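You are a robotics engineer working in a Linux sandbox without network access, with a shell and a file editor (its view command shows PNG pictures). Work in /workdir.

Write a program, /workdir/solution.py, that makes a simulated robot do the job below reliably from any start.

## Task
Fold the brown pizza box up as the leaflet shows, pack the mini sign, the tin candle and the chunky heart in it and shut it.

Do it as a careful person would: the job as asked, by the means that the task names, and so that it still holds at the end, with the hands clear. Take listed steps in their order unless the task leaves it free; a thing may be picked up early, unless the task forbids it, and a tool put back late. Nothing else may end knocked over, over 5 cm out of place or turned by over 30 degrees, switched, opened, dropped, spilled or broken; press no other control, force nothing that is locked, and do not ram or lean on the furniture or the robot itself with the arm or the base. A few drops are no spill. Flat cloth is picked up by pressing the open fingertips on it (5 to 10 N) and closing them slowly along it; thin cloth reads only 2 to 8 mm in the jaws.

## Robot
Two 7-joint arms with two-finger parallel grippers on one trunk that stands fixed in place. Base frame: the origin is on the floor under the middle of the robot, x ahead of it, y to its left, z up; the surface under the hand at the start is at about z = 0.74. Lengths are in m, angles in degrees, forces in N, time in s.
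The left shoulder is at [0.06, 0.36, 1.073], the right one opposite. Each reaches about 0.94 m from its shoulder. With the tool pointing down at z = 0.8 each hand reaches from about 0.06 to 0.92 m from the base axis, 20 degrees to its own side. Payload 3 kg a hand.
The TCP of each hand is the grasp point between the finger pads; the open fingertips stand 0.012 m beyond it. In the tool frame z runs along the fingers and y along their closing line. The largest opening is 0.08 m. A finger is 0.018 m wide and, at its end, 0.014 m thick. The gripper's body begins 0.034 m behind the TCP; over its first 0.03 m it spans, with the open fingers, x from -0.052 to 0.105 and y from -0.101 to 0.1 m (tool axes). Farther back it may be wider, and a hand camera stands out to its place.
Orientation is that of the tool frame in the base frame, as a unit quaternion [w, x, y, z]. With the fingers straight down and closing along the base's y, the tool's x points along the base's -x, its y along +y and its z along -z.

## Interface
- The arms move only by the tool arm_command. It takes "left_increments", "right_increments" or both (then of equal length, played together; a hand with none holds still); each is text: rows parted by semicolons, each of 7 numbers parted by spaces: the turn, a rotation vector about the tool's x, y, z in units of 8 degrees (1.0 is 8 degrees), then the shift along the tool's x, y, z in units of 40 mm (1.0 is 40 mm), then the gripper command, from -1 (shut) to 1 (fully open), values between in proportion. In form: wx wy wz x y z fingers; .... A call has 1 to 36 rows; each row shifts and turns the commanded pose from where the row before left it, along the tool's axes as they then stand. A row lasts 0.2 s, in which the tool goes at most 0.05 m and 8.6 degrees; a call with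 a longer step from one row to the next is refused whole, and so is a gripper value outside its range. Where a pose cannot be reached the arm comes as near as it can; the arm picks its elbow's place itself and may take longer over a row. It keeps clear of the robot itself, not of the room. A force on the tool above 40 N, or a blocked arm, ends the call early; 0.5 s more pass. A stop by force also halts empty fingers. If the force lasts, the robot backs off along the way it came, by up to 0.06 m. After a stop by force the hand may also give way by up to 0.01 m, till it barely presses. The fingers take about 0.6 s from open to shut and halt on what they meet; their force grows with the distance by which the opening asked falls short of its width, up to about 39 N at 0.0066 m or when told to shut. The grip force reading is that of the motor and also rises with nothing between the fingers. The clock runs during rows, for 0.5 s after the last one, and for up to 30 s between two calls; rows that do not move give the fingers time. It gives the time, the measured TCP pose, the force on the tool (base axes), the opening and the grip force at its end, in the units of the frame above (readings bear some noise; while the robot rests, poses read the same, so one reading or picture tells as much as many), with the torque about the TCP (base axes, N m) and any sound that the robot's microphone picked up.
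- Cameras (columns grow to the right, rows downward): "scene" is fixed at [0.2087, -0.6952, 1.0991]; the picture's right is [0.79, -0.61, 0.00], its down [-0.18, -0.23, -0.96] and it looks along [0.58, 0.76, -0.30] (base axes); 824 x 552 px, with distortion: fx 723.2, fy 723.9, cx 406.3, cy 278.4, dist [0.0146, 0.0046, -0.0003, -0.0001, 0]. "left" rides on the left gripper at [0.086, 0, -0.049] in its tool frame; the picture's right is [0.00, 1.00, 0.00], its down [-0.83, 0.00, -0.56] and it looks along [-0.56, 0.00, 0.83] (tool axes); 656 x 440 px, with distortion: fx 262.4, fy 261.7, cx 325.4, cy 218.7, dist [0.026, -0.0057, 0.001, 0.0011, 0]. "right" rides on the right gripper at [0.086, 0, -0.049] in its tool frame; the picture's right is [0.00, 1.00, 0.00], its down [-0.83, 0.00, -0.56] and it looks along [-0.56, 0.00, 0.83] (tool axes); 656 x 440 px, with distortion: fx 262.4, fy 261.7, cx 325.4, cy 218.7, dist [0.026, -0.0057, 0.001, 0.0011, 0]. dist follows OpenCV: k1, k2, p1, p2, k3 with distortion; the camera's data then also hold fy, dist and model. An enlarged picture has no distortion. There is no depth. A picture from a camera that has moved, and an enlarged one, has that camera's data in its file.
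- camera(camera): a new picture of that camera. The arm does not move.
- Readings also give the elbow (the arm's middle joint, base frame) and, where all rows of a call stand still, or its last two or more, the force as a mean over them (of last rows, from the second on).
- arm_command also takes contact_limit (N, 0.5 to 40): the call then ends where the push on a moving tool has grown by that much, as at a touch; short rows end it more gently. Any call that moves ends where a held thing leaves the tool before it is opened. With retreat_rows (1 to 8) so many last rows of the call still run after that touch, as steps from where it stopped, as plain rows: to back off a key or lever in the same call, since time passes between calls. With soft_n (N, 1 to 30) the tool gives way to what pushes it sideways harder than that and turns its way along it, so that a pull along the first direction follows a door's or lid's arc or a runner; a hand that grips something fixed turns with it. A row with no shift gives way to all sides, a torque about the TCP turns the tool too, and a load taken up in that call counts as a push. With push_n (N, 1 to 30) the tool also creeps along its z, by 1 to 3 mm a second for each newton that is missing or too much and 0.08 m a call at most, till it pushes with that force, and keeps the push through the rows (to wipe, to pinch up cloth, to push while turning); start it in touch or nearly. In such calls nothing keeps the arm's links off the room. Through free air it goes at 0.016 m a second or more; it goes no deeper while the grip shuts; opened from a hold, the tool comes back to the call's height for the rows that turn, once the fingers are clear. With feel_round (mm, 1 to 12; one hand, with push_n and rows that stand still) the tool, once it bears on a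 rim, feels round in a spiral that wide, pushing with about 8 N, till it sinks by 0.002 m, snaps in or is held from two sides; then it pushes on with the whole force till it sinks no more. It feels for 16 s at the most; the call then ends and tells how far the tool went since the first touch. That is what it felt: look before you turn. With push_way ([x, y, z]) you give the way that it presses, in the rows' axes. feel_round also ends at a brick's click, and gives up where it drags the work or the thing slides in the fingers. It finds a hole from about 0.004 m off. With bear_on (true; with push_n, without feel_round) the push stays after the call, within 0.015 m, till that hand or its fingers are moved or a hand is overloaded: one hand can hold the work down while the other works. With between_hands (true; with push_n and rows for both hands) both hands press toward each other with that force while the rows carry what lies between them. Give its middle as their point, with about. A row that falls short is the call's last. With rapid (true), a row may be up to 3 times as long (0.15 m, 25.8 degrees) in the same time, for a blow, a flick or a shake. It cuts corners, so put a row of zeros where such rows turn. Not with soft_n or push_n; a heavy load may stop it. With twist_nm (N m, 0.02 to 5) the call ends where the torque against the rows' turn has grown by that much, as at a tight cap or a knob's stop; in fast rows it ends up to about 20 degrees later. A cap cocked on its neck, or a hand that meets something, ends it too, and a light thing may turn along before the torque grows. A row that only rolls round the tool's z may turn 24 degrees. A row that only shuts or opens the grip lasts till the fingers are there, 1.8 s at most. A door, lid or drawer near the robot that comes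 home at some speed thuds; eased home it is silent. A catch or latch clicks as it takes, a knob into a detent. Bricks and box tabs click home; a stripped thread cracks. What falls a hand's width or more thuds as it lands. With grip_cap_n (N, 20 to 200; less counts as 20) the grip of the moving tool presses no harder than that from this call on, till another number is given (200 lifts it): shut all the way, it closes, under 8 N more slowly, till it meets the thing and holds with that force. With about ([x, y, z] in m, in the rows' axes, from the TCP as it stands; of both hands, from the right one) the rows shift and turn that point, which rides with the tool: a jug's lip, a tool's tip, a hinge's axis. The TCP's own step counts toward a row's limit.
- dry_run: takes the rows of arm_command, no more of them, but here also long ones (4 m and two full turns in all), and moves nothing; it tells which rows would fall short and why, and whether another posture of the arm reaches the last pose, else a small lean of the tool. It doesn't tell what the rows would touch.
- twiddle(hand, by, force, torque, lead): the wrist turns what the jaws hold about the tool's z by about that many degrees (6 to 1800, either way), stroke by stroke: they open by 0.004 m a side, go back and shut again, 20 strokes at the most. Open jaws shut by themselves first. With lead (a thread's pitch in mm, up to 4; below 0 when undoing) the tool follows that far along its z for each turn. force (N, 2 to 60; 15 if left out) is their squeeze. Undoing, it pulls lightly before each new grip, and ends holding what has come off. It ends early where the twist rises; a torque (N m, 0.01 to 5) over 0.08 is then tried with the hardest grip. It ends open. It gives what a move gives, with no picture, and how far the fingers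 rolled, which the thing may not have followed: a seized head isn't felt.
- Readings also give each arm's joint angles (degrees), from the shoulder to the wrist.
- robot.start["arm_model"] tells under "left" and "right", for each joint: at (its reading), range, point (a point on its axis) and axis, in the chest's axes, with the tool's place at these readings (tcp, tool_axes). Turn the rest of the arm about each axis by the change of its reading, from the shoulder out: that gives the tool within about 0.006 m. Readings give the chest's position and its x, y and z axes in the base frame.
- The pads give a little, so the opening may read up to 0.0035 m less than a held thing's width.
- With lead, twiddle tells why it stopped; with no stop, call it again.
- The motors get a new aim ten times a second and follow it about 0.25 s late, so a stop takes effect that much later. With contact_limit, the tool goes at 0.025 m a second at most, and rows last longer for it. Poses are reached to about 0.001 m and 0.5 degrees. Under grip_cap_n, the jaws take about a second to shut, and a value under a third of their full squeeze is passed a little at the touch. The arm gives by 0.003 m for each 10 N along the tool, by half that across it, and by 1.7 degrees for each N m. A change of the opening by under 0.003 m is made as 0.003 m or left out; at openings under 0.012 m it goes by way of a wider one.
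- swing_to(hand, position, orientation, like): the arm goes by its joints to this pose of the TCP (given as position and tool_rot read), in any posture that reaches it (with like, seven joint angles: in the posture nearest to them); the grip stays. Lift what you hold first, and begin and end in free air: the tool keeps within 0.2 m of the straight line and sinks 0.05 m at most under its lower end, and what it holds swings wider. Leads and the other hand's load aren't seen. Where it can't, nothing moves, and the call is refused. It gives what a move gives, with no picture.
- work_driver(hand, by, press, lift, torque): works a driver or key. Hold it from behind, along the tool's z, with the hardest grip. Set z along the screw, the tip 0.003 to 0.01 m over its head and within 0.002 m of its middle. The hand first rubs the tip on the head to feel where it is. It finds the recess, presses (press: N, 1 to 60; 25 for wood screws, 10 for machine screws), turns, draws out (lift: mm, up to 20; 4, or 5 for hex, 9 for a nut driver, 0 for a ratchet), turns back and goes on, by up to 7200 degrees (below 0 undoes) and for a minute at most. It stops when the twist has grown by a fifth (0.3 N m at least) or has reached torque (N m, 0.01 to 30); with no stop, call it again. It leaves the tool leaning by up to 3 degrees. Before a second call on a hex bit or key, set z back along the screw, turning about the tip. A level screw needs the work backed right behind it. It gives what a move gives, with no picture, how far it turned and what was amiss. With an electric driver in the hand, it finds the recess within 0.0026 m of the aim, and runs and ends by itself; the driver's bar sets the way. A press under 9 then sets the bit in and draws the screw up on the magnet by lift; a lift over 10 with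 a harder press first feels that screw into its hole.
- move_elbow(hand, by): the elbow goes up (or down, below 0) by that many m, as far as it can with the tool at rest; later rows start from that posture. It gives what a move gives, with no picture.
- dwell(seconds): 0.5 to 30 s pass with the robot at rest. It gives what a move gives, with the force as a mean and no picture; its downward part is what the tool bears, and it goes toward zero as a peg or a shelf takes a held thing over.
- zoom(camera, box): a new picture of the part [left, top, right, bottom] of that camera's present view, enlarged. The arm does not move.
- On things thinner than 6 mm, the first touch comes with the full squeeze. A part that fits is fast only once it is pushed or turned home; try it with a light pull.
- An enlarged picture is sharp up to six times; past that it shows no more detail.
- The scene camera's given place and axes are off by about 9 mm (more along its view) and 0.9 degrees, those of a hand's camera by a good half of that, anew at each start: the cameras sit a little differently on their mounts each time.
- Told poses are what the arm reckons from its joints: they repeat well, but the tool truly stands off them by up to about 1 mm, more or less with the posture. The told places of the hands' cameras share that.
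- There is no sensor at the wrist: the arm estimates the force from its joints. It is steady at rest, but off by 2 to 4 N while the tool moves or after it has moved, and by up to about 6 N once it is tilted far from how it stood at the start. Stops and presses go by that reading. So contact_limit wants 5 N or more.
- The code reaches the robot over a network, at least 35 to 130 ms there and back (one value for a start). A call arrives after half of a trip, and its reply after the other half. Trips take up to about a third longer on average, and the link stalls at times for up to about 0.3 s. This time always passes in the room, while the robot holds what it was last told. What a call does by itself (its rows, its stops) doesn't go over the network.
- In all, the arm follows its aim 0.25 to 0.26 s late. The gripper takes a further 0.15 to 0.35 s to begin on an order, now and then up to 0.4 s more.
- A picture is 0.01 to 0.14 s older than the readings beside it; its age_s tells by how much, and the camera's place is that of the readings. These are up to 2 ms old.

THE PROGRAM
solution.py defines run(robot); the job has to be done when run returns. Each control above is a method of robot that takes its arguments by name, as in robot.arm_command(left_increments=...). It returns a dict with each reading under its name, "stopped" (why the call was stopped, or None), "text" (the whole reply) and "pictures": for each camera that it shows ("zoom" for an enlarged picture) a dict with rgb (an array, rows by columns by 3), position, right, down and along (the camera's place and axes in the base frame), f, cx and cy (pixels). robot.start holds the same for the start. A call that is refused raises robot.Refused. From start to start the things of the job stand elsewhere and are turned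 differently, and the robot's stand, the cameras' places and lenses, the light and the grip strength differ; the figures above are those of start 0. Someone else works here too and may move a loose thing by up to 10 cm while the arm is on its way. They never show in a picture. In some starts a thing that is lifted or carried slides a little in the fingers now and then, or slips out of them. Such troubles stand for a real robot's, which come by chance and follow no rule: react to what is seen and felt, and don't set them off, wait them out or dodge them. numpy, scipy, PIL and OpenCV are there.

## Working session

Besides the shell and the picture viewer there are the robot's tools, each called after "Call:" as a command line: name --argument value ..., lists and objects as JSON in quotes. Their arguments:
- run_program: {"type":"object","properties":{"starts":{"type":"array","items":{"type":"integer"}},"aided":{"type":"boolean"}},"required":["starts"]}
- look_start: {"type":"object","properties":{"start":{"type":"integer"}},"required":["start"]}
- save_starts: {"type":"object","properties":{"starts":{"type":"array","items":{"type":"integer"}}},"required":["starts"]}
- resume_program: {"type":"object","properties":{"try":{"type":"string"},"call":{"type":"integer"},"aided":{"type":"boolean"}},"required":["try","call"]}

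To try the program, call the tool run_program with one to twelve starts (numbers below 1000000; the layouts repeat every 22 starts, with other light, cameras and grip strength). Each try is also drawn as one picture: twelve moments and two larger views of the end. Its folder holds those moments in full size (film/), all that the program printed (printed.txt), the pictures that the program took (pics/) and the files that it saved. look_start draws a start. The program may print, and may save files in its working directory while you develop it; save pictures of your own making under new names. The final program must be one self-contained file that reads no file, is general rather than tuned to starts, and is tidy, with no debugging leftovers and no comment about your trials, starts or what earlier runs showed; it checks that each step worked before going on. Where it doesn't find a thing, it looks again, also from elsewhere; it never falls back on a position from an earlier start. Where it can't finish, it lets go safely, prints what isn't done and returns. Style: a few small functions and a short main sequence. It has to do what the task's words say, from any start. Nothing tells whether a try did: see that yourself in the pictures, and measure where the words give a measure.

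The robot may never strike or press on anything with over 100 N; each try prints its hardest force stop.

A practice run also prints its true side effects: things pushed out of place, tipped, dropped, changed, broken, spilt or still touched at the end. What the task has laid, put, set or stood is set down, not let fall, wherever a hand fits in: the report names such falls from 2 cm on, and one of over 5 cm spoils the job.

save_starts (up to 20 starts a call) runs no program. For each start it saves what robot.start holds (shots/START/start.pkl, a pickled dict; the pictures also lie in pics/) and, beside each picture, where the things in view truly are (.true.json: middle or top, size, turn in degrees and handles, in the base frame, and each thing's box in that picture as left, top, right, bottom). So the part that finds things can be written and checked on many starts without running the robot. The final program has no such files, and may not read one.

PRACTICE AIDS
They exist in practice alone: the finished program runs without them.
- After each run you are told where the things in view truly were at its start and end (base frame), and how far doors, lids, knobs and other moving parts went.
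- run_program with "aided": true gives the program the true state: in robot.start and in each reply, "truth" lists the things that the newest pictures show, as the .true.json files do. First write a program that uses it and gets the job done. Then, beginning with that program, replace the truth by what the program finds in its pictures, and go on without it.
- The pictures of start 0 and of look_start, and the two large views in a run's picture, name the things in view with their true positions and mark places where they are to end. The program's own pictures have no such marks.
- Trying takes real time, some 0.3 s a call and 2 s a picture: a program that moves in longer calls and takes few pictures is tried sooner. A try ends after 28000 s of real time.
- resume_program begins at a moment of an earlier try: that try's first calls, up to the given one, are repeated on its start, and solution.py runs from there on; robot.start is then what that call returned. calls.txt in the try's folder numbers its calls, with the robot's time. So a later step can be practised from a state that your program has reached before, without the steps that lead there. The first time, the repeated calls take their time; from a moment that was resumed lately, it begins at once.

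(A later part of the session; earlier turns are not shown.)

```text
truly, at the end (base frame, m): brown pizza box middle [0.635, 0.045, 0.741], turned 122.0 degrees; brown pizza box inside top [0.633, 0.044, 0.743], turned 122.0 degrees; brown pizza box lid middle [0.631, 0.043, 0.786], turned to 91.7 degrees (shut 90.0, open 0.0); brown pizza box wall top middle [0.71, 0.091, 0.79], turned to 83.4 degrees (shut 90.0, open 0.0); brown pizza box right lid wing middle [0.589, 0.114, 0.767], turned to 87.7 degrees (shut 90.0, open 0.0); brown pizza box right side middle [0.589, 0.119, 0.766], turned to 89.4 degrees (shut 90.0, open 0.0); brown pizza box left lid wing middle [0.676, -0.026, 0.767], turned to 87.7 degrees (shut 90.0, open 0.0); brown pizza box left side middle [0.68, -0.029, 0.766], turned to 89.4 degrees (shut 90.0, open 0.0); brown pizza box inner wall middle [0.707, 0.089, 0.767], turned to 95.6 degrees (shut 90.0, open 0.0); brown pizza box lid flap middle [0.702, 0.087, 0.763], turned to 94.7 degrees (shut 90.0, open 0.0); brown pizza box front wall middle [0.713, 0.093, 0.766], turned to 89.4 degrees (shut 90.0, open 0.0); brown pizza box back wall middle [0.557, -0.003, 0.766], turned to 90.5 degrees (shut 90.0, open 0.0); box leaflet middle [0.984, -0.027, 0.873], turned -89.0 degrees
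truly, parts that move: brown pizza box right lid wing turns from 90 (shut) to 0 (open) degrees: 0 at the start, 0 to 94.6 on the way, 87.7 at the end; brown pizza box wall top turns from 90 (shut) to 0 (open) degrees: -0 at the start, -0 to 88.7 on the way, 83.4 at the end; brown pizza box inner wall turns from 90 (shut) to 0 (open) degrees: 0 at the start, 0 to 119 on the way, 95.6 at the end; brown pizza box front wall turns from 90 (shut) to 0 (open) degrees: -0 at the start, -0.1 to 91.5 on the way, 89.4 at the end; brown pizza box lid flap turns from 90 (shut) to 0 (open) degrees: 0 at the start, 0 to 172 on the way, 94.7 at the end; brown pizza box lid turns from 90 (shut) to 0 (open) degrees: 0 at the start, -1.3 to 91.7 on the way, 91.7 at the end; brown pizza box left front ear turns from 90 (shut) to 0 (open) degrees: -0 at the start, -75 to 98.3 on the way, 89.6 at the end; brown pizza box right back ear turns from 90 (shut) to 0 (open) degrees: 0 at the start, -73 to 90 on the way, 90 at the end

start 116: the program ran to its end; ended at 849 s after 371 calls; force stops 0; side effects: none; picture: runs/165_start116/film.png
truly, at the start (base frame, m): brown pizza box middle [0.574, 0.096, 0.741], turned -177.0 degrees; mini sign middle [0.619, -0.327, 0.751], turned -92.0 degrees; brown pizza box inside top [0.574, 0.094, 0.743], turned -177.0 degrees; tin candle middle [0.844, -0.317, 0.756], turned -105.0 degrees; chunky heart middle [0.659, 0.348, 0.75], turned 83.0 degrees; brown pizza box right lid wing middle [0.486, -0.139, 0.741], turned to 0.0 degrees (shut 90.0, open 0.0); brown pizza box lid flap middle [0.593, -0.236, 0.741], turned to 0.0 degrees (shut 90.0, open 0.0); brown pizza box lid middle [0.587, -0.13, 0.741], turned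 to 0.0 degrees (shut 90.0, open 0.0); brown pizza box inner wall middle [0.564, 0.265, 0.741], turned to 0.0 degrees (shut 90.0, open 0.0); brown pizza box wall top middle [0.566, 0.238, 0.741], turned to -0.0 degrees (shut 90.0, open 0.0); brown pizza box front wall middle [0.567, 0.211, 0.741], turned to -0.0 degrees (shut 90.0, open 0.0); brown pizza box right front ear middle [0.457, 0.206, 0.741], turned to -0.0 degrees (shut 90.0, open 0.0); brown pizza box right back ear middle [0.47, -0.026, 0.741], turned to 0.0 degrees (shut 90.0, open 0.0); brown pizza box left front ear middle [0.677, 0.219, 0.741], turned to -0.0 degrees (shut 90.0, open 0.0); brown pizza box back wall middle [0.58, -0.02, 0.741], turned to -0.0 degrees (shut 90.0, open 0.0); brown pizza box left lid wing middle [0.687, -0.128, 0.741], turned to 0.0 degrees (shut 90.0, open 0.0)
truly, at the end (base frame, m): brown pizza box middle [0.535, -0.027, 0.741], turned 120.0 degrees; brown pizza box lid middle [0.531, -0.03, 0.786], turned to 91.7 degrees (shut 90.0, open 0.0); brown pizza box wall top middle [0.611, 0.017, 0.79], turned to 86.7 degrees (shut 90.0, open 0.0); brown pizza box right lid wing middle [0.491, 0.043, 0.767], turned to 87.7 degrees (shut 90.0, open 0.0); brown pizza box right side middle [0.491, 0.047, 0.766], turned to 89.4 degrees (shut 90.0, open 0.0); brown pizza box left lid wing middle [0.575, -0.1, 0.767], turned to 87.7 degrees (shut 90.0, open 0.0); brown pizza box left side middle [0.579, -0.102, 0.766], turned to 89.4 degrees (shut 90.0, open 0.0); brown pizza box inner wall middle [0.608, 0.015, 0.766], turned to 92.5 degrees (shut 90.0, open 0.0); brown pizza box lid flap middle [0.603, 0.013, 0.763], turned to 94.1 degrees (shut 90.0, open 0.0); brown pizza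 box front wall middle [0.614, 0.019, 0.766], turned to 89.4 degrees (shut 90.0, open 0.0); brown pizza box left back ear middle [0.489, -0.124, 0.766], turned to 90.0 degrees (shut 90.0, open 0.0); brown pizza box back wall middle [0.456, -0.074, 0.766], turned to 90.5 degrees (shut 90.0, open 0.0); box leaflet middle [0.935, -0.006, 0.873], turned -84.0 degrees; tea towel middle [0.608, -0.557, 0.757], its own corners [[0.734, -0.555, 0.742], [0.639, -0.547, 0.741], [0.485, -0.625, 0.741], [0.557, -0.515, 0.755]], 19% lying open
truly, parts that move: brown pizza box right lid wing turns from 90 (shut) to 0 (open) degrees: 0 at the start, 0 to 96.9 on the way, 87.7 at the end; brown pizza box lid flap turns from 90 (shut) to 0 (open) degrees: 0 at the start, 0 to 172 on the way, 94.1 at the end; brown pizza box lid turns from 90 (shut) to 0 (open) degrees: 0 at the start, -1.2 to 91.7 on the way, 91.7 at the end; brown pizza box inner wall turns from 90 (shut) to 0 (open) degrees: 0 at the start, 0 to 110.4 on the way, 92.5 at the end; brown pizza box wall top turns from 90 (shut) to 0 (open) degrees: -0 at the start, -0 to 89.5 on the way, 86.7 at the end; brown pizza box front wall turns from 90 (shut) to 0 (open) degrees: -0 at the start, -0 to 91.2 on the way, 89.4 at the end; brown pizza box right front ear turns from 90 (shut) to 0 (open) degrees: -0 at the start, -76.8 to 100 on the way, 89.6 at the end; brown pizza box right back ear turns from 90 (shut) to 0 (open) degrees: 0 at the start, -76.7 to 90 on the way, 90 at the end

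start 117: the program ran to its end; ended at 908 s after 402 calls; force stops 0; side effects: none; picture: runs/165_start117/film.png
truly, at the start (base frame, m): brown pizza box middle [0.677, 0.002, 0.741], turned -175.0 degrees; mini sign middle [0.704, -0.484, 0.751], turned -45.0 degrees; brown pizza box inside top [0.677, 0.0, 0.743], turned -175.0 degrees; tin candle middle [0.903, -0.381, 0.756], turned -3.0 degrees; chunky heart middle [0.797, 0.251, 0.75], turned -23.0 degrees; brown pizza box right front ear middle [0.557, 0.109, 0.741], turned to -0.0 degrees (shut 90.0, open 0.0); brown pizza box front wall middle [0.667, 0.117, 0.741], turned to -0.0 degrees (shut 90.0, open 0.0); brown pizza box wall top middle [0.665, 0.145, 0.741], turned to -0.0 degrees (shut 90.0, open 0.0); brown pizza box inner wall middle [0.662, 0.171, 0.741], turned to 0.0 degrees (shut 90.0, open 0.0); brown pizza box right side middle [0.567, -0.008, 0.741], turned to 0.0 degrees (shut 90.0, open 0.0); brown pizza box left front ear middle [0.777, 0.129, 0.741], turned to -0.0 degrees (shut 90.0, open 0.0); brown pizza box right lid wing middle [0.597, -0.235, 0.741], turned to 0.0 degrees (shut 90.0, open 0.0); brown pizza box left side middle [0.788, 0.012, 0.741], turned to 0.0 degrees (shut 90.0, open 0.0); brown pizza box right back ear middle [0.577, -0.123, 0.741], turned to 0.0 degrees (shut 90.0, open 0.0); brown pizza box lid middle [0.697, -0.223, 0.741], turned to 0.0 degrees (shut 90.0, open 0.0); brown pizza box lid flap middle [0.707, -0.329, 0.741], turned to 0.0 degrees (shut 90.0, open 0.0)
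truly, at the end (base frame, m): brown pizza box middle [0.635, 0.045, 0.741], turned 121.0 degrees; brown pizza box lid middle [0.631, 0.042, 0.786], turned to 91.7 degrees (shut 90.0, open 0.0); brown pizza box wall top middle [0.711, 0.09, 0.79], turned to 86.1 degrees (shut 90.0, open 0.0); brown pizza box right lid wing middle [0.591, 0.115, 0.767], turned to 87.7 degrees (shut 90.0, open 0.0); brown pizza box right side middle [0.59, 0.119, 0.766], turned to 89.4 degrees (shut 90.0, open 0.0); brown pizza box left lid wing middle [0.675, -0.027, 0.767], turned to 87.7 degrees (shut 90.0, open 0.0); brown pizza box left side middle [0.679, -0.03, 0.766], turned to 89.4 degrees (shut 90.0, open 0.0); brown pizza box inner wall middle [0.708, 0.088, 0.766], turned to 93.1 degrees (shut 90.0, open 0.0); brown pizza box lid flap middle [0.703, 0.085, 0.763], turned to 94.4 degrees (shut 90.0, open 0.0); brown pizza box front wall middle [0.714, 0.092, 0.766], turned to 89.4 degrees (shut 90.0, open 0.0); brown pizza box back wall middle [0.556, -0.002, 0.766], turned to 90.5 degrees (shut 90.0, open 0.0); box leaflet middle [1.041, 0.049, 0.873], turned -98.0 degrees
truly, parts that move: brown pizza box right front ear turns from 90 (shut) to 0 (open) degrees: -0 at the start, -74.4 to 100.8 on the way, 89.6 at the end; brown pizza box front wall turns from 90 (shut) to 0 (open) degrees: -0 at the start, -0 to 91.2 on the way, 89.4 at the end; brown pizza box wall top turns from 90 (shut) to 0 (open) degrees: -0 at the start, -0 to 89.6 on the way, 86.1 at the end; brown pizza box inner wall turns from 90 (shut) to 0 (open) degrees: 0 at the start, 0 to 108.7 on the way, 93.1 at the end; brown pizza box right side turns from 90 (shut) to 0 (open) degrees: 0 at the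 start, -0.6 to 159.8 on the way, 89.4 at the end; brown pizza box left front ear turns from 90 (shut) to 0 (open) degrees: -0 at the start, -75.8 to 97 on the way, 89.6 at the end; brown pizza box right lid wing turns from 90 (shut) to 0 (open) degrees: 0 at the start, 0 to 93 on the way, 87.7 at the end; brown pizza box left side turns from 90 (shut) to 0 (open) degrees: 0 at the start, 0 to 160.2 on the way, 89.4 at the end

start 118: the program ran to its end; ended at 941 s after 403 calls; force stops 0; side effects: none; picture: runs/165_start118/film.png
truly, at the start (base frame, m): brown pizza box middle [0.713, 0.007, 0.741], turned -174.0 degrees; mini sign middle [0.608, -0.371, 0.751], turned 36.0 degrees; brown pizza box inside top [0.713, 0.005, 0.743], turned -174.0 degrees; tin candle middle [0.925, -0.337, 0.756], turned -84.0 degrees; chunky heart middle [0.644, 0.253, 0.75], turned 78.0 degrees; brown pizza box right front ear middle [0.591, 0.112, 0.741], turned to -0.0 degrees (shut 90.0, open 0.0); brown pizza box right lid wing middle [0.638, -0.232, 0.741], turned to 0.0 degrees (shut 90.0, open 0.0); brown pizza box right back ear middle [0.616, -0.12, 0.741], turned to 0.0 degrees (shut 90.0, open 0.0); brown pizza box inner wall middle [0.695, 0.176, 0.741], turned to 0.0 degrees (shut 90.0, open 0.0); brown pizza box wall top middle [0.698, 0.149, 0.741], turned to -0.0 degrees (shut 90.0, open 0.0); brown pizza box front wall middle [0.701, 0.122, 0.741], turned to -0.0 degrees (shut 90.0, open 0.0); brown pizza box right side middle [0.603, -0.005, 0.741], turned to 0.0 degrees (shut 90.0, open 0.0); brown pizza box lid middle [0.737, -0.218, 0.741], turned to 0.0 degrees (shut 90.0, open 0.0); brown pizza box back wall middle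 [0.725, -0.108, 0.741], turned to -0.0 degrees (shut 90.0, open 0.0); brown pizza box lid flap middle [0.749, -0.323, 0.741], turned to 0.0 degrees (shut 90.0, open 0.0); brown pizza box left front ear middle [0.81, 0.135, 0.741], turned to -0.0 degrees (shut 90.0, open 0.0)
truly, at the end (base frame, m): brown pizza box middle [0.536, -0.03, 0.741], turned 122.0 degrees; brown pizza box inside top [0.534, -0.031, 0.743], turned 122.0 degrees; brown pizza box lid middle [0.532, -0.032, 0.786], turned to 91.7 degrees (shut 90.0, open 0.0); brown pizza box wall top middle [0.611, 0.016, 0.79], turned to 84.6 degrees (shut 90.0, open 0.0); brown pizza box right lid wing middle [0.491, 0.039, 0.767], turned to 87.7 degrees (shut 90.0, open 0.0); brown pizza box right side middle [0.49, 0.044, 0.766], turned to 89.4 degrees (shut 90.0, open 0.0); brown pizza box left lid wing middle [0.577, -0.102, 0.767], turned to 87.7 degrees (shut 90.0, open 0.0); brown pizza box left side middle [0.581, -0.104, 0.766], turned to 89.4 degrees (shut 90.0, open 0.0); brown pizza box inner wall middle [0.608, 0.014, 0.767], turned to 94.5 degrees (shut 90.0, open 0.0); brown pizza box lid flap middle [0.604, 0.012, 0.763], turned to 93.6 degrees (shut 90.0, open 0.0); brown pizza box front wall middle [0.614, 0.018, 0.766], turned to 89.4 degrees (shut 90.0, open 0.0); brown pizza box right back ear middle [0.429, -0.025, 0.766], turned to 90.0 degrees (shut 90.0, open 0.0); brown pizza box back wall middle [0.458, -0.078, 0.766], turned to 90.5 degrees (shut 90.0, open 0.0); box leaflet middle [0.963, -0.002, 0.873], turned -85.0 degrees
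truly, parts that move: brown pizza box right front ear turns from 90 (shut) to 0 (open) degrees: -0 at the start, -76.5 to 99.3 on the way, 89.6 at the end; brown pizza box right lid wing turns from 90 (shut) to 0 (open) degrees: 0 at the start, 0 to 96.7 on the way, 87.7 at the end; brown pizza box right back ear turns from 90 (shut) to 0 (open) degrees: 0 at the start, -76.5 to 90 on the way, 90 at the end; brown pizza box inner wall turns from 90 (shut) to 0 (open) degrees: 0 at the start, 0 to 117.2 on the way, 94.5 at the end; brown pizza box wall top turns from 90 (shut) to 0 (open) degrees: -0 at the start, -0 to 89.4 on the way, 84.6 at the end; brown pizza box front wall turns from 90 (shut) to 0 (open) degrees: -0 at the start, -0 to 91.8 on the way, 89.4 at the end; brown pizza box right side turns from 90 (shut) to 0 (open) degrees: 0 at the start, -0.2 to 160.4 on the way, 89.4 at the end; brown pizza box lid turns from 90 (shut) to 0 (open) degrees: 0 at the start, -1.2 to 91.7 on the way, 91.7 at the end

start 119: the program ran to its end; ended at 948 s after 406 calls; force stops 0; side effects: none; picture: runs/165_start119/film.png
truly, at the start (base frame, m): brown pizza box middle [0.656, 0.148, 0.741], turned -168.0 degrees; mini sign middle [0.626, -0.232, 0.751], turned 38.0 degrees; brown pizza box inside top [0.657, 0.146, 0.743], turned -168.0 degrees; tin candle middle [0.899, -0.216, 0.756], turned -74.0 degrees; chunky heart middle [0.753, 0.411, 0.75], turned 79.0 degrees; brown pizza box right front ear middle [0.524, 0.239, 0.741], turned to 0.0 degrees (shut 90.0, open 0.0); brown pizza box right side middle [0.548, 0.125, 0.741], turned to 0.0 degrees (shut 90.0, open 0.0); brown pizza box wall top middle [0.626, 0.288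, 0.742], turned to -0.0 degrees (shut 90.0, open 0.0); brown pizza box front wall middle [0.632, 0.261, 0.741], turned to 0.0 degrees (shut 90.0, open 0.0); brown pizza box inner wall middle [0.621, 0.314, 0.742], turned to 0.0 degrees (shut 90.0, open 0.0); brown pizza box right lid wing middle [0.606, -0.098, 0.741], turned to 0.0 degrees (shut 90.0, open 0.0); brown pizza box right back ear middle [0.573, 0.012, 0.741], turned to 0.0 degrees (shut 90.0, open 0.0); brown pizza box left front ear middle [0.74, 0.286, 0.742], turned to 0.0 degrees (shut 90.0, open 0.0); brown pizza box lid flap middle [0.726, -0.177, 0.741], turned to 0.0 degrees (shut 90.0, open 0.0); brown pizza box lid middle [0.704, -0.073, 0.741], turned to -0.0 degrees (shut 90.0, open 0.0); brown pizza box left side middle [0.765, 0.171, 0.741], turned to 0.0 degrees (shut 90.0, open 0.0)
truly, at the end (base frame, m): brown pizza box middle [0.531, -0.028, 0.741], turned 121.0 degrees; brown pizza box lid middle [0.527, -0.03, 0.786], turned to 91.7 degrees (shut 90.0, open 0.0); brown pizza box wall top middle [0.607, 0.018, 0.79], turned to 85.2 degrees (shut 90.0, open 0.0); brown pizza box right lid wing middle [0.487, 0.042, 0.767], turned to 87.7 degrees (shut 90.0, open 0.0); brown pizza box right side middle [0.486, 0.047, 0.766], turned to 89.4 degrees (shut 90.0, open 0.0); brown pizza box left lid wing middle [0.572, -0.1, 0.767], turned to 87.7 degrees (shut 90.0, open 0.0); brown pizza box left side middle [0.576, -0.102, 0.766], turned to 89.4 degrees (shut 90.0, open 0.0); brown pizza box inner wall middle [0.604, 0.016, 0.766], turned to 93.9 degrees (shut 90.0, open 0.0); brown pizza box lid flap middle [0.599, 0.013, 0.763], turned to 93.8 degrees (shut 90.0, open 0.0); brown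 pizza box front wall middle [0.61, 0.02, 0.766], turned to 89.4 degrees (shut 90.0, open 0.0); brown pizza box right back ear middle [0.425, -0.022, 0.766], turned to 90.0 degrees (shut 90.0, open 0.0); brown pizza box back wall middle [0.453, -0.075, 0.766], turned to 90.5 degrees (shut 90.0, open 0.0); tea towel middle [0.608, -0.457, 0.757], its own corners [[0.734, -0.455, 0.742], [0.639, -0.447, 0.741], [0.485, -0.525, 0.741], [0.557, -0.416, 0.755]], 19% lying open
truly, parts that move: brown pizza box right front ear turns from 90 (shut) to 0 (open) degrees: 0 at the start, -74.7 to 100.2 on the way, 89.6 at the end; brown pizza box right side turns from 90 (shut) to 0 (open) degrees: 0 at the start, -0.1 to 159.9 on the way, 89.4 at the end; brown pizza box wall top turns from 90 (shut) to 0 (open) degrees: -0 at the start, -0 to 89.2 on the way, 85.2 at the end; brown pizza box front wall turns from 90 (shut) to 0 (open) degrees: 0 at the start, 0 to 91.3 on the way, 89.4 at the end; brown pizza box inner wall turns from 90 (shut) to 0 (open) degrees: 0 at the start, 0 to 116.7 on the way, 93.9 at the end; brown pizza box right lid wing turns from 90 (shut) to 0 (open) degrees: 0 at the start, 0 to 92.1 on the way, 87.7 at the end; brown pizza box right back ear turns from 90 (shut) to 0 (open) degrees: 0 at the start, -74.6 to 90 on the way, 90 at the end; brown pizza box left front ear turns from 90 (shut) to 0 (open) degrees: 0 at the start, -76.9 to 97.2 on the way, 89.6 at the end

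start 120: the program ran to its end; ended at 936 s after 408 calls; force stops 0; side effects: none; picture: runs/165_start120/film.png
truly, at the start (base frame, m): brown pizza box middle [0.617, 0.045, 0.741], turned -158.0 degrees; mini sign middle [0.566, -0.315, 0.751], turned 147.0 degrees; brown pizza box inside top [0.617, 0.043, 0.743], turned -158.0 degrees; tin candle middle [0.848, -0.297, 0.756], turned -69.0 degrees; chunky heart middle [0.566, 0.319, 0.75], turned -93.0 degrees; brown pizza box left front ear middle [0.675, 0.195, 0.741], turned to -0.0 degrees (shut 90.0, open 0.0); brown pizza box inner wall middle [0.553, 0.203, 0.741], turned to 0.0 degrees (shut 90.0, open 0.0); brown pizza box wall top middle [0.563, 0.178, 0.741], turned to -0.0 degrees (shut 90.0, open 0.0); brown pizza box front wall middle [0.573, 0.152, 0.741], turned to -0.0 degrees (shut 90.0, open 0.0); brown pizza box right lid wing middle [0.609, -0.205, 0.741], turned to 0.0 degrees (shut 90.0, open 0.0); brown pizza box right back ear middle [0.557, -0.103, 0.741], turned to 0.0 degrees (shut 90.0, open 0.0); brown pizza box left side middle [0.719, 0.086, 0.741], turned to 0.0 degrees (shut 90.0, open 0.0); brown pizza box right front ear middle [0.47, 0.113, 0.741], turned to -0.0 degrees (shut 90.0, open 0.0); brown pizza box lid middle [0.701, -0.165, 0.741], turned to 0.0 degrees (shut 90.0, open 0.0); brown pizza box right side middle [0.514, 0.004, 0.741], turned to 0.0 degrees (shut 90.0, open 0.0); brown pizza box back wall middle [0.66, -0.062, 0.741], turned to -0.0 degrees (shut 90.0, open 0.0)
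truly, at the end (base frame, m): brown pizza box middle [0.538, -0.027, 0.741], turned 120.0 degrees; brown pizza box inside top [0.536, -0.028, 0.743], turned 120.0 degrees; brown pizza box lid middle [0.534, -0.029, 0.786], turned to 91.7 degrees (shut 90.0, open 0.0); brown pizza box wall top middle [0.614, 0.018, 0.79], turned to 85.2 degrees (shut 90.0, open 0.0); brown pizza box right lid wing middle [0.494, 0.043, 0.767], turned to 87.7 degrees (shut 90.0, open 0.0); brown pizza box right side middle [0.494, 0.048, 0.766], turned to 89.4 degrees (shut 90.0, open 0.0); brown pizza box left lid wing middle [0.578, -0.099, 0.767], turned to 87.7 degrees (shut 90.0, open 0.0); brown pizza box left side middle [0.582, -0.102, 0.766], turned to 89.4 degrees (shut 90.0, open 0.0); brown pizza box inner wall middle [0.611, 0.016, 0.766], turned to 93.9 degrees (shut 90.0, open 0.0); brown pizza box lid flap middle [0.606, 0.013, 0.763], turned to 94.0 degrees (shut 90.0, open 0.0); brown pizza box front wall middle [0.617, 0.02, 0.766], turned to 89.4 degrees (shut 90.0, open 0.0); brown pizza box right back ear middle [0.431, -0.02, 0.766], turned to 90.0 degrees (shut 90.0, open 0.0); brown pizza box back wall middle [0.459, -0.073, 0.766], turned to 90.5 degrees (shut 90.0, open 0.0); tea towel middle [0.608, -0.557, 0.757], its own corners [[0.734, -0.555, 0.742], [0.639, -0.547, 0.741], [0.485, -0.625, 0.741], [0.557, -0.516, 0.755]], 19% lying open; box leaflet middle [0.94, 0.038, 0.873], turned -90.0 degrees
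truly, parts that move: brown pizza box left front ear turns from 90 (shut) to 0 (open) degrees: -0 at the start, -77.1 to 97.3 on the way, 89.6 at the end; brown pizza box inner wall turns from 90 (shut) to 0 (open) degrees: 0 at the start, 0 to 113.3 on the way, 93.9 at the end; brown pizza box wall top turns from 90 (shut) to 0 (open) degrees: -0 at the start, -0 to 89.4 on the way, 85.2 at the end; brown pizza box front wall turns from 90 (shut) to 0 (open) degrees: -0 at the start, -0 to 91.3 on the way, 89.4 at the end; brown pizza box right lid wing turns from 90 (shut) to 0 (open) degrees: 0 at the start, 0 to 93.8 on the way, 87.7 at the end; brown pizza box right back ear turns from 90 (shut) to 0 (open) degrees: 0 at the start, -73.3 to 90 on the way, 90 at the end; brown pizza box left side turns from 90 (shut) to 0 (open) degrees: 0 at the start, 0 to 160.6 on the way, 89.4 at the end; brown pizza box right front ear turns from 90 (shut) to 0 (open) degrees: -0 at the start, -73.3 to 100.6 on the way, 89.6 at the end

start 123: the program ran to its end; ended at 1133 s after 527 calls; force stops 0; side effects: none; picture: runs/165_start123/film.png
truly, at the start (base frame, m): brown pizza box middle [0.676, 0.015, 0.741], turned 149.0 degrees; mini sign middle [0.7, -0.331, 0.751], turned -66.0 degrees; brown pizza box inside top [0.675, 0.013, 0.743], turned 149.0 degrees; tin candle middle [0.948, -0.297, 0.756], turned -77.0 degrees; chunky heart middle [0.757, 0.307, 0.75], turned -155.0 degrees; brown pizza box right side middle [0.582, 0.072, 0.741], turned to 0.0 degrees (shut 90.0, open 0.0); brown pizza box right front ear middle [0.643, 0.173, 0.741], turned to -0.0 degrees (shut 90.0, open 0.0); brown pizza box right back ear middle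 [0.522, -0.026, 0.741], turned to 0.0 degrees (shut 90.0, open 0.0); brown pizza box front wall middle [0.737, 0.114, 0.741], turned to -0.0 degrees (shut 90.0, open 0.0); brown pizza box wall top middle [0.751, 0.137, 0.741], turned to -0.0 degrees (shut 90.0, open 0.0); brown pizza box inner wall middle [0.765, 0.16, 0.741], turned to 0.0 degrees (shut 90.0, open 0.0); brown pizza box back wall middle [0.616, -0.084, 0.741], turned to -0.0 degrees (shut 90.0, open 0.0); brown pizza box right lid wing middle [0.471, -0.129, 0.741], turned to 0.0 degrees (shut 90.0, open 0.0); brown pizza box left side middle [0.771, -0.043, 0.741], turned to 0.0 degrees (shut 90.0, open 0.0); brown pizza box left front ear middle [0.832, 0.058, 0.741], turned to -0.0 degrees (shut 90.0, open 0.0); tea towel middle [0.658, -0.607, 0.757], its own corners [[0.784, -0.605, 0.742], [0.689, -0.597, 0.741], [0.535, -0.675, 0.741], [0.607, -0.566, 0.755]], 19% lying open
truly, at the end (base frame, m): brown pizza box middle [0.584, 0.006, 0.741], turned 122.0 degrees; brown pizza box inside top [0.583, 0.005, 0.743], turned 122.0 degrees; brown pizza box lid middle [0.58, 0.004, 0.786], turned to 91.7 degrees (shut 90.0, open 0.0); brown pizza box wall top middle [0.659, 0.053, 0.79], turned to 84.8 degrees (shut 90.0, open 0.0); brown pizza box right lid wing middle [0.539, 0.075, 0.767], turned to 87.7 degrees (shut 90.0, open 0.0); brown pizza box right side middle [0.538, 0.08, 0.766], turned to 89.4 degrees (shut 90.0, open 0.0); brown pizza box left lid wing middle [0.626, -0.065, 0.767], turned to 87.7 degrees (shut 90.0, open 0.0); brown pizza box left side middle [0.63, -0.067, 0.766], turned to 89.4 degrees (shut 90.0, open 0.0); brown pizza box inner wall middle [0.656, 0.051,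 0.766], turned to 94.3 degrees (shut 90.0, open 0.0); brown pizza box lid flap middle [0.652, 0.048, 0.763], turned to 94.4 degrees (shut 90.0, open 0.0); brown pizza box front wall middle [0.662, 0.055, 0.766], turned to 89.4 degrees (shut 90.0, open 0.0); brown pizza box back wall middle [0.507, -0.042, 0.766], turned to 90.5 degrees (shut 90.0, open 0.0); box leaflet middle [1.022, 0.035, 0.873], turned -91.0 degrees
truly, parts that move: brown pizza box right side turns from 90 (shut) to 0 (open) degrees: 0 at the start, -0.2 to 159.9 on the way, 89.4 at the end; brown pizza box right front ear turns from 90 (shut) to 0 (open) degrees: -0 at the start, -74.9 to 100.2 on the way, 89.6 at the end; brown pizza box right back ear turns from 90 (shut) to 0 (open) degrees: 0 at the start, -74.9 to 90 on the way, 90 at the end; brown pizza box front wall turns from 90 (shut) to 0 (open) degrees: -0 at the start, -0 to 91.3 on the way, 89.4 at the end; brown pizza box wall top turns from 90 (shut) to 0 (open) degrees: -0 at the start, -0 to 88.6 on the way, 84.8 at the end; brown pizza box inner wall turns from 90 (shut) to 0 (open) degrees: 0 at the start, 0 to 113.2 on the way, 94.3 at the end; brown pizza box back wall turns from 90 (shut) to 0 (open) degrees: -0 at the start, -0.8 to 90.6 on the way, 90.5 at the end; brown pizza box right lid wing turns from 90 (shut) to 0 (open) degrees: 0 at the start, -1.4 to 94.8 on the way, 87.7 at the end
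The mini sign slipped from the fingers; looking for it again.
The mini sign slipped from the fingers; looking for it again.
The tin candle slipped from the fingers; looking for it again.
```

```bash
cd /workdir && cat > dev/packed.py <<'E'
import sys,glob,cv2,numpy as np
ims=[]
for d in sorted(glob.glob('/workdir/runs/%s_start*'%sys.argv[1])):
    P=sorted(glob.glob(d+'/pics/*_right.png'))
    im=cv2.imread(P[-3])[0:330,130:530].copy(); cv2.putText(im,d.split('_')[-1],(5,20),0,0.7,(0,255,255),2); ims.append(cv2.resize(im,(320,264)))
while len(ims)%4: ims.append(np.zeros_like(ims[0]))
cv2.imwrite('/tmp/m.png',np.vstack([np.hstack(ims[i:i+4]) for i in range(0,len(ims),4)]))
E
python3 dev/packed.py 165; grep -i -n "force\|stop" runs/165_start110/calls.txt runs/165_start114/calls.txt | head
```

```text
(no output)
```

View /tmp/m.png

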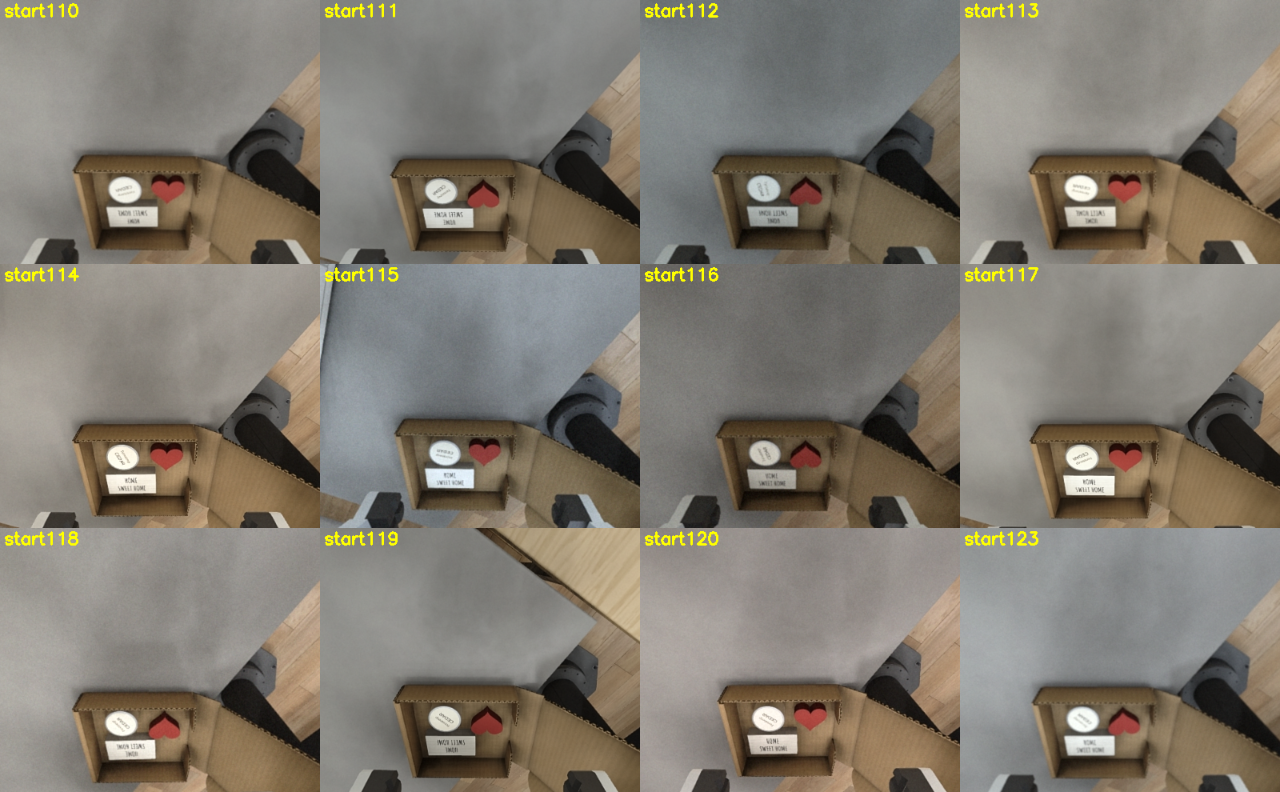

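View /workdir/runs/165_start123/film.png

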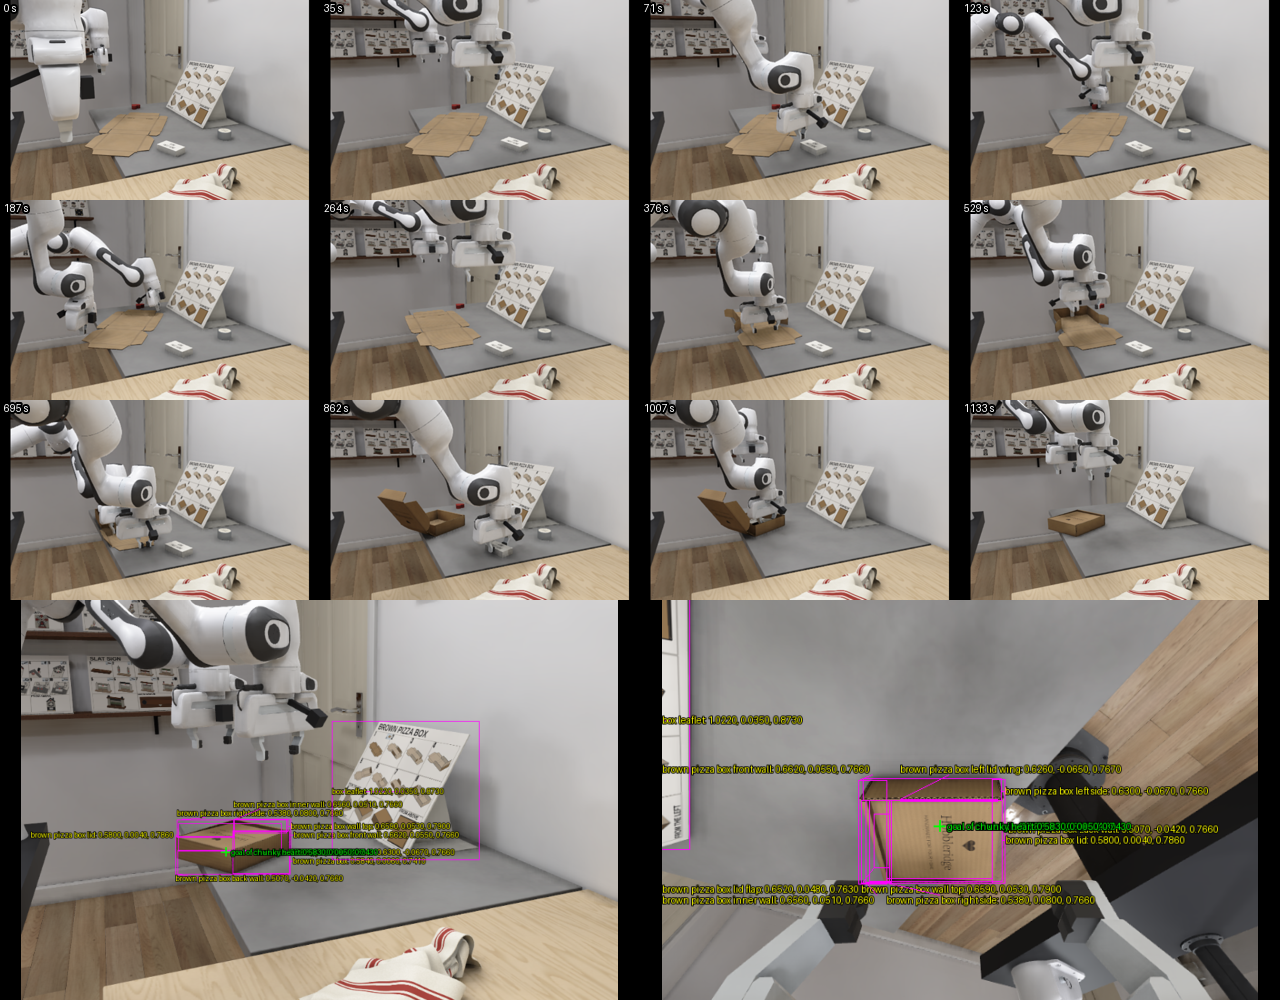

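```bash
cd /workdir && rm -rf dev_165 && mkdir dev_165 && cp dev/[abcdez]_*.py dev_165/ && sh dev/build dbg && cat dev/sm.py
```

```text
import sys,glob,re,os
# compact summary of runs: sequence of moves, stops, grips, odd looks
for run in sys.argv[1:]:
  for d in sorted(glob.glob('/workdir/runs/%s_start*'%run)):
    out=[]; last=lastlook=''
    for l in open(d+'/log.txt'):
        n,rest=l.strip().split(' ',1); n=n.split('/')[0]; r=rest.strip()
        if re.fullmatch(r'\w+',r): out.append(''.join(w[0] for w in r.split('_'))+'@'+n if r!=last else 'AGAIN:'+r+'@'+n); last=r
        elif 'STOP' in r: out.append('['+n+' '+re.sub(r'stopped in |the |force on tool|; commanded.*|\(readings.*|\[array.*','',re.sub('the ','',r))[5:70]+']')
        elif r.startswith('grip'): out.append('{%s %s'%(n,' '.join(r.split()[2:]).replace('room ','r')) +'}')
        elif r.startswith('heard') and 'click' not in r: out.append('<%s %s>'%(n,r[7:40]))
        elif r.startswith('lowered'): out.append('low'+r.split()[1])
        elif r.startswith('bite'): out.append('b')
        elif 'fit failed' in r: out.append('FITFAIL@'+n)
        elif r.startswith('sight') and 'False' in r: out.append('NOSIGHT@'+n)
        elif r.startswith('searched') and int(n)>8: out.append('search@'+n)
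        elif r.startswith('look'):
            m=re.search(r'err \[(.*?)\]',r)
            if m and max(abs(float(x)) for x in m[1].split())>2.6: out.append('ERR@%s[%s]'%(n,m[1]))
            for k,a,b in re.findall(r'(\w+)=(-?\d+)\((-?\d+)\)',r):
                if abs(int(a)-int(b))>16: out.append('ANG@%s:%s=%s(%s)'%(n,k,a,b))
            lastlook=r
    print(os.path.basename(d),' '.join(out).replace('b b','bb').replace('b b','bb'),'| END',lastlook.split(']')[-1], open(d+'/printed.txt').read().strip()[-200:] if os.path.exists(d+'/printed.txt') else '')
```

Call:
run_program --starts '[110,114,121,122,133,137,138,139,145,153]' --aided true

```text
start 110: the program ran to its end; ended at 878 s after 383 calls; force stops 0; side effects: none; picture: runs/166_start110/film.png
truly, at the start (base frame, m): brown pizza box middle [0.717, 0.069, 0.741], turned 166.0 degrees; mini sign middle [0.622, -0.329, 0.751], turned 2.0 degrees; brown pizza box inside top [0.717, 0.068, 0.743], turned 166.0 degrees; tin candle middle [0.753, -0.321, 0.756], turned -12.0 degrees; chunky heart middle [0.87, 0.33, 0.75], turned -91.0 degrees; brown pizza box right front ear middle [0.639, 0.211, 0.741], turned to -0.0 degrees (shut 90.0, open 0.0); brown pizza box right side middle [0.61, 0.097, 0.741], turned to 0.0 degrees (shut 90.0, open 0.0); brown pizza box front wall middle [0.746, 0.182, 0.741], turned to -0.0 degrees (shut 90.0, open 0.0); brown pizza box right back ear middle [0.582, -0.015, 0.741], turned to 0.0 degrees (shut 90.0, open 0.0); brown pizza box wall top middle [0.753, 0.208, 0.741], turned to -0.0 degrees (shut 90.0, open 0.0); brown pizza box inner wall middle [0.76, 0.234, 0.741], turned to 0.0 degrees (shut 90.0, open 0.0); brown pizza box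 lid flap middle [0.635, -0.252, 0.741], turned to 0.0 degrees (shut 90.0, open 0.0); brown pizza box right lid wing middle [0.563, -0.128, 0.741], turned to 0.0 degrees (shut 90.0, open 0.0); brown pizza box back wall middle [0.688, -0.043, 0.741], turned to -0.0 degrees (shut 90.0, open 0.0); brown pizza box lid middle [0.661, -0.15, 0.741], turned to 0.0 degrees (shut 90.0, open 0.0); brown pizza box left front ear middle [0.853, 0.156, 0.741], turned to -0.0 degrees (shut 90.0, open 0.0)
truly, at the end (base frame, m): brown pizza box middle [0.633, 0.044, 0.741], turned 121.0 degrees; brown pizza box inside top [0.632, 0.043, 0.743], turned 121.0 degrees; brown pizza box lid middle [0.629, 0.041, 0.786], turned to 91.8 degrees (shut 90.0, open 0.0); brown pizza box wall top middle [0.709, 0.089, 0.79], turned to 82.6 degrees (shut 90.0, open 0.0); brown pizza box right lid wing middle [0.588, 0.113, 0.767], turned to 87.7 degrees (shut 90.0, open 0.0); brown pizza box right side middle [0.588, 0.118, 0.766], turned to 89.4 degrees (shut 90.0, open 0.0); brown pizza box left lid wing middle [0.674, -0.028, 0.767], turned to 87.7 degrees (shut 90.0, open 0.0); brown pizza box left side middle [0.678, -0.031, 0.766], turned to 89.4 degrees (shut 90.0, open 0.0); brown pizza box inner wall middle [0.706, 0.087, 0.767], turned to 96.5 degrees (shut 90.0, open 0.0); brown pizza box lid flap middle [0.701, 0.085, 0.763], turned to 94.2 degrees (shut 90.0, open 0.0); brown pizza box front wall middle [0.712, 0.091, 0.766], turned to 89.4 degrees (shut 90.0, open 0.0); brown pizza box right back ear middle [0.527, 0.049, 0.766], turned to 90.0 degrees (shut 90.0, open 0.0); brown pizza box left back ear middle [0.588, -0.053, 0.766], turned to 90.0 degrees (shut 90.0, open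 0.0); brown pizza box back wall middle [0.555, -0.003, 0.766], turned to 90.5 degrees (shut 90.0, open 0.0); box leaflet middle [1.033, -0.099, 0.873], turned -101.0 degrees
truly, parts that move: brown pizza box right front ear turns from 90 (shut) to 0 (open) degrees: -0 at the start, -72.3 to 100.9 on the way, 89.6 at the end; brown pizza box right side turns from 90 (shut) to 0 (open) degrees: 0 at the start, 0 to 159.1 on the way, 89.4 at the end; brown pizza box front wall turns from 90 (shut) to 0 (open) degrees: -0 at the start, -0.1 to 92.1 on the way, 89.4 at the end; brown pizza box right back ear turns from 90 (shut) to 0 (open) degrees: 0 at the start, -72.2 to 90 on the way, 90 at the end; brown pizza box wall top turns from 90 (shut) to 0 (open) degrees: -0 at the start, -0 to 88.1 on the way, 82.6 at the end; brown pizza box inner wall turns from 90 (shut) to 0 (open) degrees: 0 at the start, 0 to 121.2 on the way, 96.5 at the end; brown pizza box lid flap turns from 90 (shut) to 0 (open) degrees: 0 at the start, 0 to 172 on the way, 94.2 at the end; brown pizza box right lid wing turns from 90 (shut) to 0 (open) degrees: 0 at the start, -0.3 to 96.5 on the way, 87.7 at the end

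start 114: the program ran to its end; ended at 863 s after 367 calls; force stops 0; side effects: none; picture: runs/166_start114/film.png
truly, at the start (base frame, m): brown pizza box middle [0.723, -0.142, 0.741], turned -175.0 degrees; mini sign middle [0.576, -0.48, 0.751], turned -153.0 degrees; brown pizza box inside top [0.723, -0.144, 0.743], turned -175.0 degrees; tin candle middle [0.553, -0.352, 0.756], turned 82.0 degrees; chunky heart middle [0.829, 0.226, 0.75], turned -1.0 degrees; brown pizza box inner wall middle [0.709, 0.027, 0.741], turned to 0.0 degrees (shut 90.0, open 0.0); brown pizza box wall top middle [0.711, 0.0, 0.741], turned to -0.0 degrees (shut 90.0, open 0.0); brown pizza box front wall middle [0.713, -0.027, 0.741], turned to -0.0 degrees (shut 90.0, open 0.0); brown pizza box right front ear middle [0.603, -0.034, 0.741], turned to -0.0 degrees (shut 90.0, open 0.0); brown pizza box left front ear middle [0.823, -0.016, 0.741], turned to -0.0 degrees (shut 90.0, open 0.0); brown pizza box right back ear middle [0.622, -0.266, 0.741], turned to 0.0 degrees (shut 90.0, open 0.0); brown pizza box right lid wing middle [0.641, -0.379, 0.741], turned to 0.0 degrees (shut 90.0, open 0.0); brown pizza box right side middle [0.613, -0.151, 0.741], turned to 0.0 degrees (shut 90.0, open 0.0); brown pizza box left side middle [0.833, -0.133, 0.741], turned to 0.0 degrees (shut 90.0, open 0.0); brown pizza box back wall middle [0.732, -0.258, 0.741], turned to -0.0 degrees (shut 90.0, open 0.0); brown pizza box lid middle [0.741, -0.368, 0.741], turned to 0.0 degrees (shut 90.0, open 0.0)
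truly, at the end (base frame, m): brown pizza box middle [0.585, 0.009, 0.741], turned 121.0 degrees; brown pizza box inside top [0.584, 0.009, 0.743], turned 121.0 degrees; brown pizza box lid middle [0.581, 0.007, 0.786], turned to 91.7 degrees (shut 90.0, open 0.0); brown pizza box wall top middle [0.661, 0.055, 0.79], turned to 83.1 degrees (shut 90.0, open 0.0); brown pizza box right lid wing middle [0.54, 0.079, 0.767], turned to 87.7 degrees (shut 90.0, open 0.0); brown pizza box right side middle [0.54, 0.084, 0.766], turned to 89.4 degrees (shut 90.0, open 0.0); brown pizza box left lid wing middle [0.626, -0.062, 0.767], turned to 87.7 degrees (shut 90.0, open 0.0); brown pizza box left side middle [0.63, -0.065, 0.766], turned to 89.4 degrees (shut 90.0, open 0.0); brown pizza box inner wall middle [0.658, 0.053, 0.767], turned to 96.0 degrees (shut 90.0, open 0.0); brown pizza box lid flap middle [0.653, 0.051, 0.763], turned to 94.8 degrees (shut 90.0, open 0.0); brown pizza box front wall middle [0.664, 0.057, 0.766], turned to 89.4 degrees (shut 90.0, open 0.0); brown pizza box right back ear middle [0.479, 0.015, 0.766], turned to 90.0 degrees (shut 90.0, open 0.0); brown pizza box back wall middle [0.507, -0.038, 0.766], turned to 90.5 degrees (shut 90.0, open 0.0); box leaflet middle [0.964, -0.154, 0.873], turned -88.0 degrees
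truly, parts that move: brown pizza box inner wall turns from 90 (shut) to 0 (open) degrees: 0 at the start, 0 to 118.5 on the way, 96 at the end; brown pizza box wall top turns from 90 (shut) to 0 (open) degrees: -0 at the start, -0 to 88.7 on the way, 83.1 at the end; brown pizza box front wall turns from 90 (shut) to 0 (open) degrees: -0 at the start, -0 to 91.9 on the way, 89.4 at the end; brown pizza box right front ear turns from 90 (shut) to 0 (open) degrees: -0 at the start, -75.8 to 100 on the way, 89.6 at the end; brown pizza box left front ear turns from 90 (shut) to 0 (open) degrees: -0 at the start, -75.8 to 102.6 on the way, 89.6 at the end; brown pizza box right back ear turns from 90 (shut) to 0 (open) degrees: 0 at the start, -75.8 to 90 on the way, 90 at the end; brown pizza box right lid wing turns from 90 (shut) to 0 (open) degrees: 0 at the start, 0 to 94.3 on the way, 87.7 at the end; brown pizza box right side turns from 90 (shut) to 0 (open) degrees: 0 at the start, 0 to 160.2 on the way, 89.4 at the end

start 121: the program ran to its end; ended at 976 s after 425 calls; force stops 0; side effects: none; picture: runs/166_start121/film.png
truly, at the start (base frame, m): brown pizza box middle [0.666, 0.022, 0.741], turned -157.0 degrees; mini sign middle [0.59, -0.268, 0.751], turned -66.0 degrees; brown pizza box inside top [0.666, 0.021, 0.743], turned -157.0 degrees; tin candle middle [0.913, -0.368, 0.756], turned -59.0 degrees; chunky heart middle [0.661, 0.318, 0.75], turned 42.0 degrees; brown pizza box inner wall middle [0.599, 0.179, 0.741], turned to 0.0 degrees (shut 90.0, open 0.0); brown pizza box wall top middle [0.609, 0.154, 0.741], turned to -0.0 degrees (shut 90.0, open 0.0); brown pizza box front wall middle [0.62, 0.129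, 0.741], turned to -0.0 degrees (shut 90.0, open 0.0); brown pizza box right front ear middle [0.518, 0.087, 0.741], turned to -0.0 degrees (shut 90.0, open 0.0); brown pizza box right lid wing middle [0.663, -0.228, 0.741], turned to 0.0 degrees (shut 90.0, open 0.0); brown pizza box left front ear middle [0.721, 0.174, 0.741], turned to -0.0 degrees (shut 90.0, open 0.0); brown pizza box right back ear middle [0.609, -0.127, 0.741], turned to 0.0 degrees (shut 90.0, open 0.0); brown pizza box lid middle [0.755, -0.186, 0.741], turned to 0.0 degrees (shut 90.0, open 0.0); brown pizza box lid flap middle [0.796, -0.283, 0.741], turned to 0.0 degrees (shut 90.0, open 0.0); brown pizza box right side middle [0.564, -0.021, 0.741], turned to 0.0 degrees (shut 90.0, open 0.0); brown pizza box back wall middle [0.711, -0.084, 0.741], turned to -0.0 degrees (shut 90.0, open 0.0)
truly, at the end (base frame, m): brown pizza box middle [0.586, 0.011, 0.741], turned 122.0 degrees; brown pizza box inside top [0.585, 0.01, 0.743], turned 122.0 degrees; brown pizza box lid middle [0.582, 0.008, 0.786], turned to 91.8 degrees (shut 90.0, open 0.0); brown pizza box wall top middle [0.662, 0.057, 0.79], turned to 84.1 degrees (shut 90.0, open 0.0); brown pizza box right lid wing middle [0.541, 0.08, 0.767], turned to 87.7 degrees (shut 90.0, open 0.0); brown pizza box right side middle [0.541, 0.085, 0.766], turned to 89.4 degrees (shut 90.0, open 0.0); brown pizza box left lid wing middle [0.628, -0.061, 0.767], turned to 87.7 degrees (shut 90.0, open 0.0); brown pizza box left side middle [0.632, -0.063, 0.766], turned to 89.4 degrees (shut 90.0, open 0.0); brown pizza box inner wall middle [0.658, 0.055, 0.767], turned to 95.0 degrees (shut 90.0, open 0.0); brown pizza box lid flap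 middle [0.654, 0.052, 0.763], turned to 95.1 degrees (shut 90.0, open 0.0); brown pizza box front wall middle [0.664, 0.059, 0.766], turned to 89.4 degrees (shut 90.0, open 0.0); brown pizza box right back ear middle [0.48, 0.015, 0.766], turned to 90.0 degrees (shut 90.0, open 0.0); brown pizza box back wall middle [0.508, -0.037, 0.766], turned to 90.5 degrees (shut 90.0, open 0.0); box leaflet middle [1.005, 0.026, 0.873], turned -87.0 degrees
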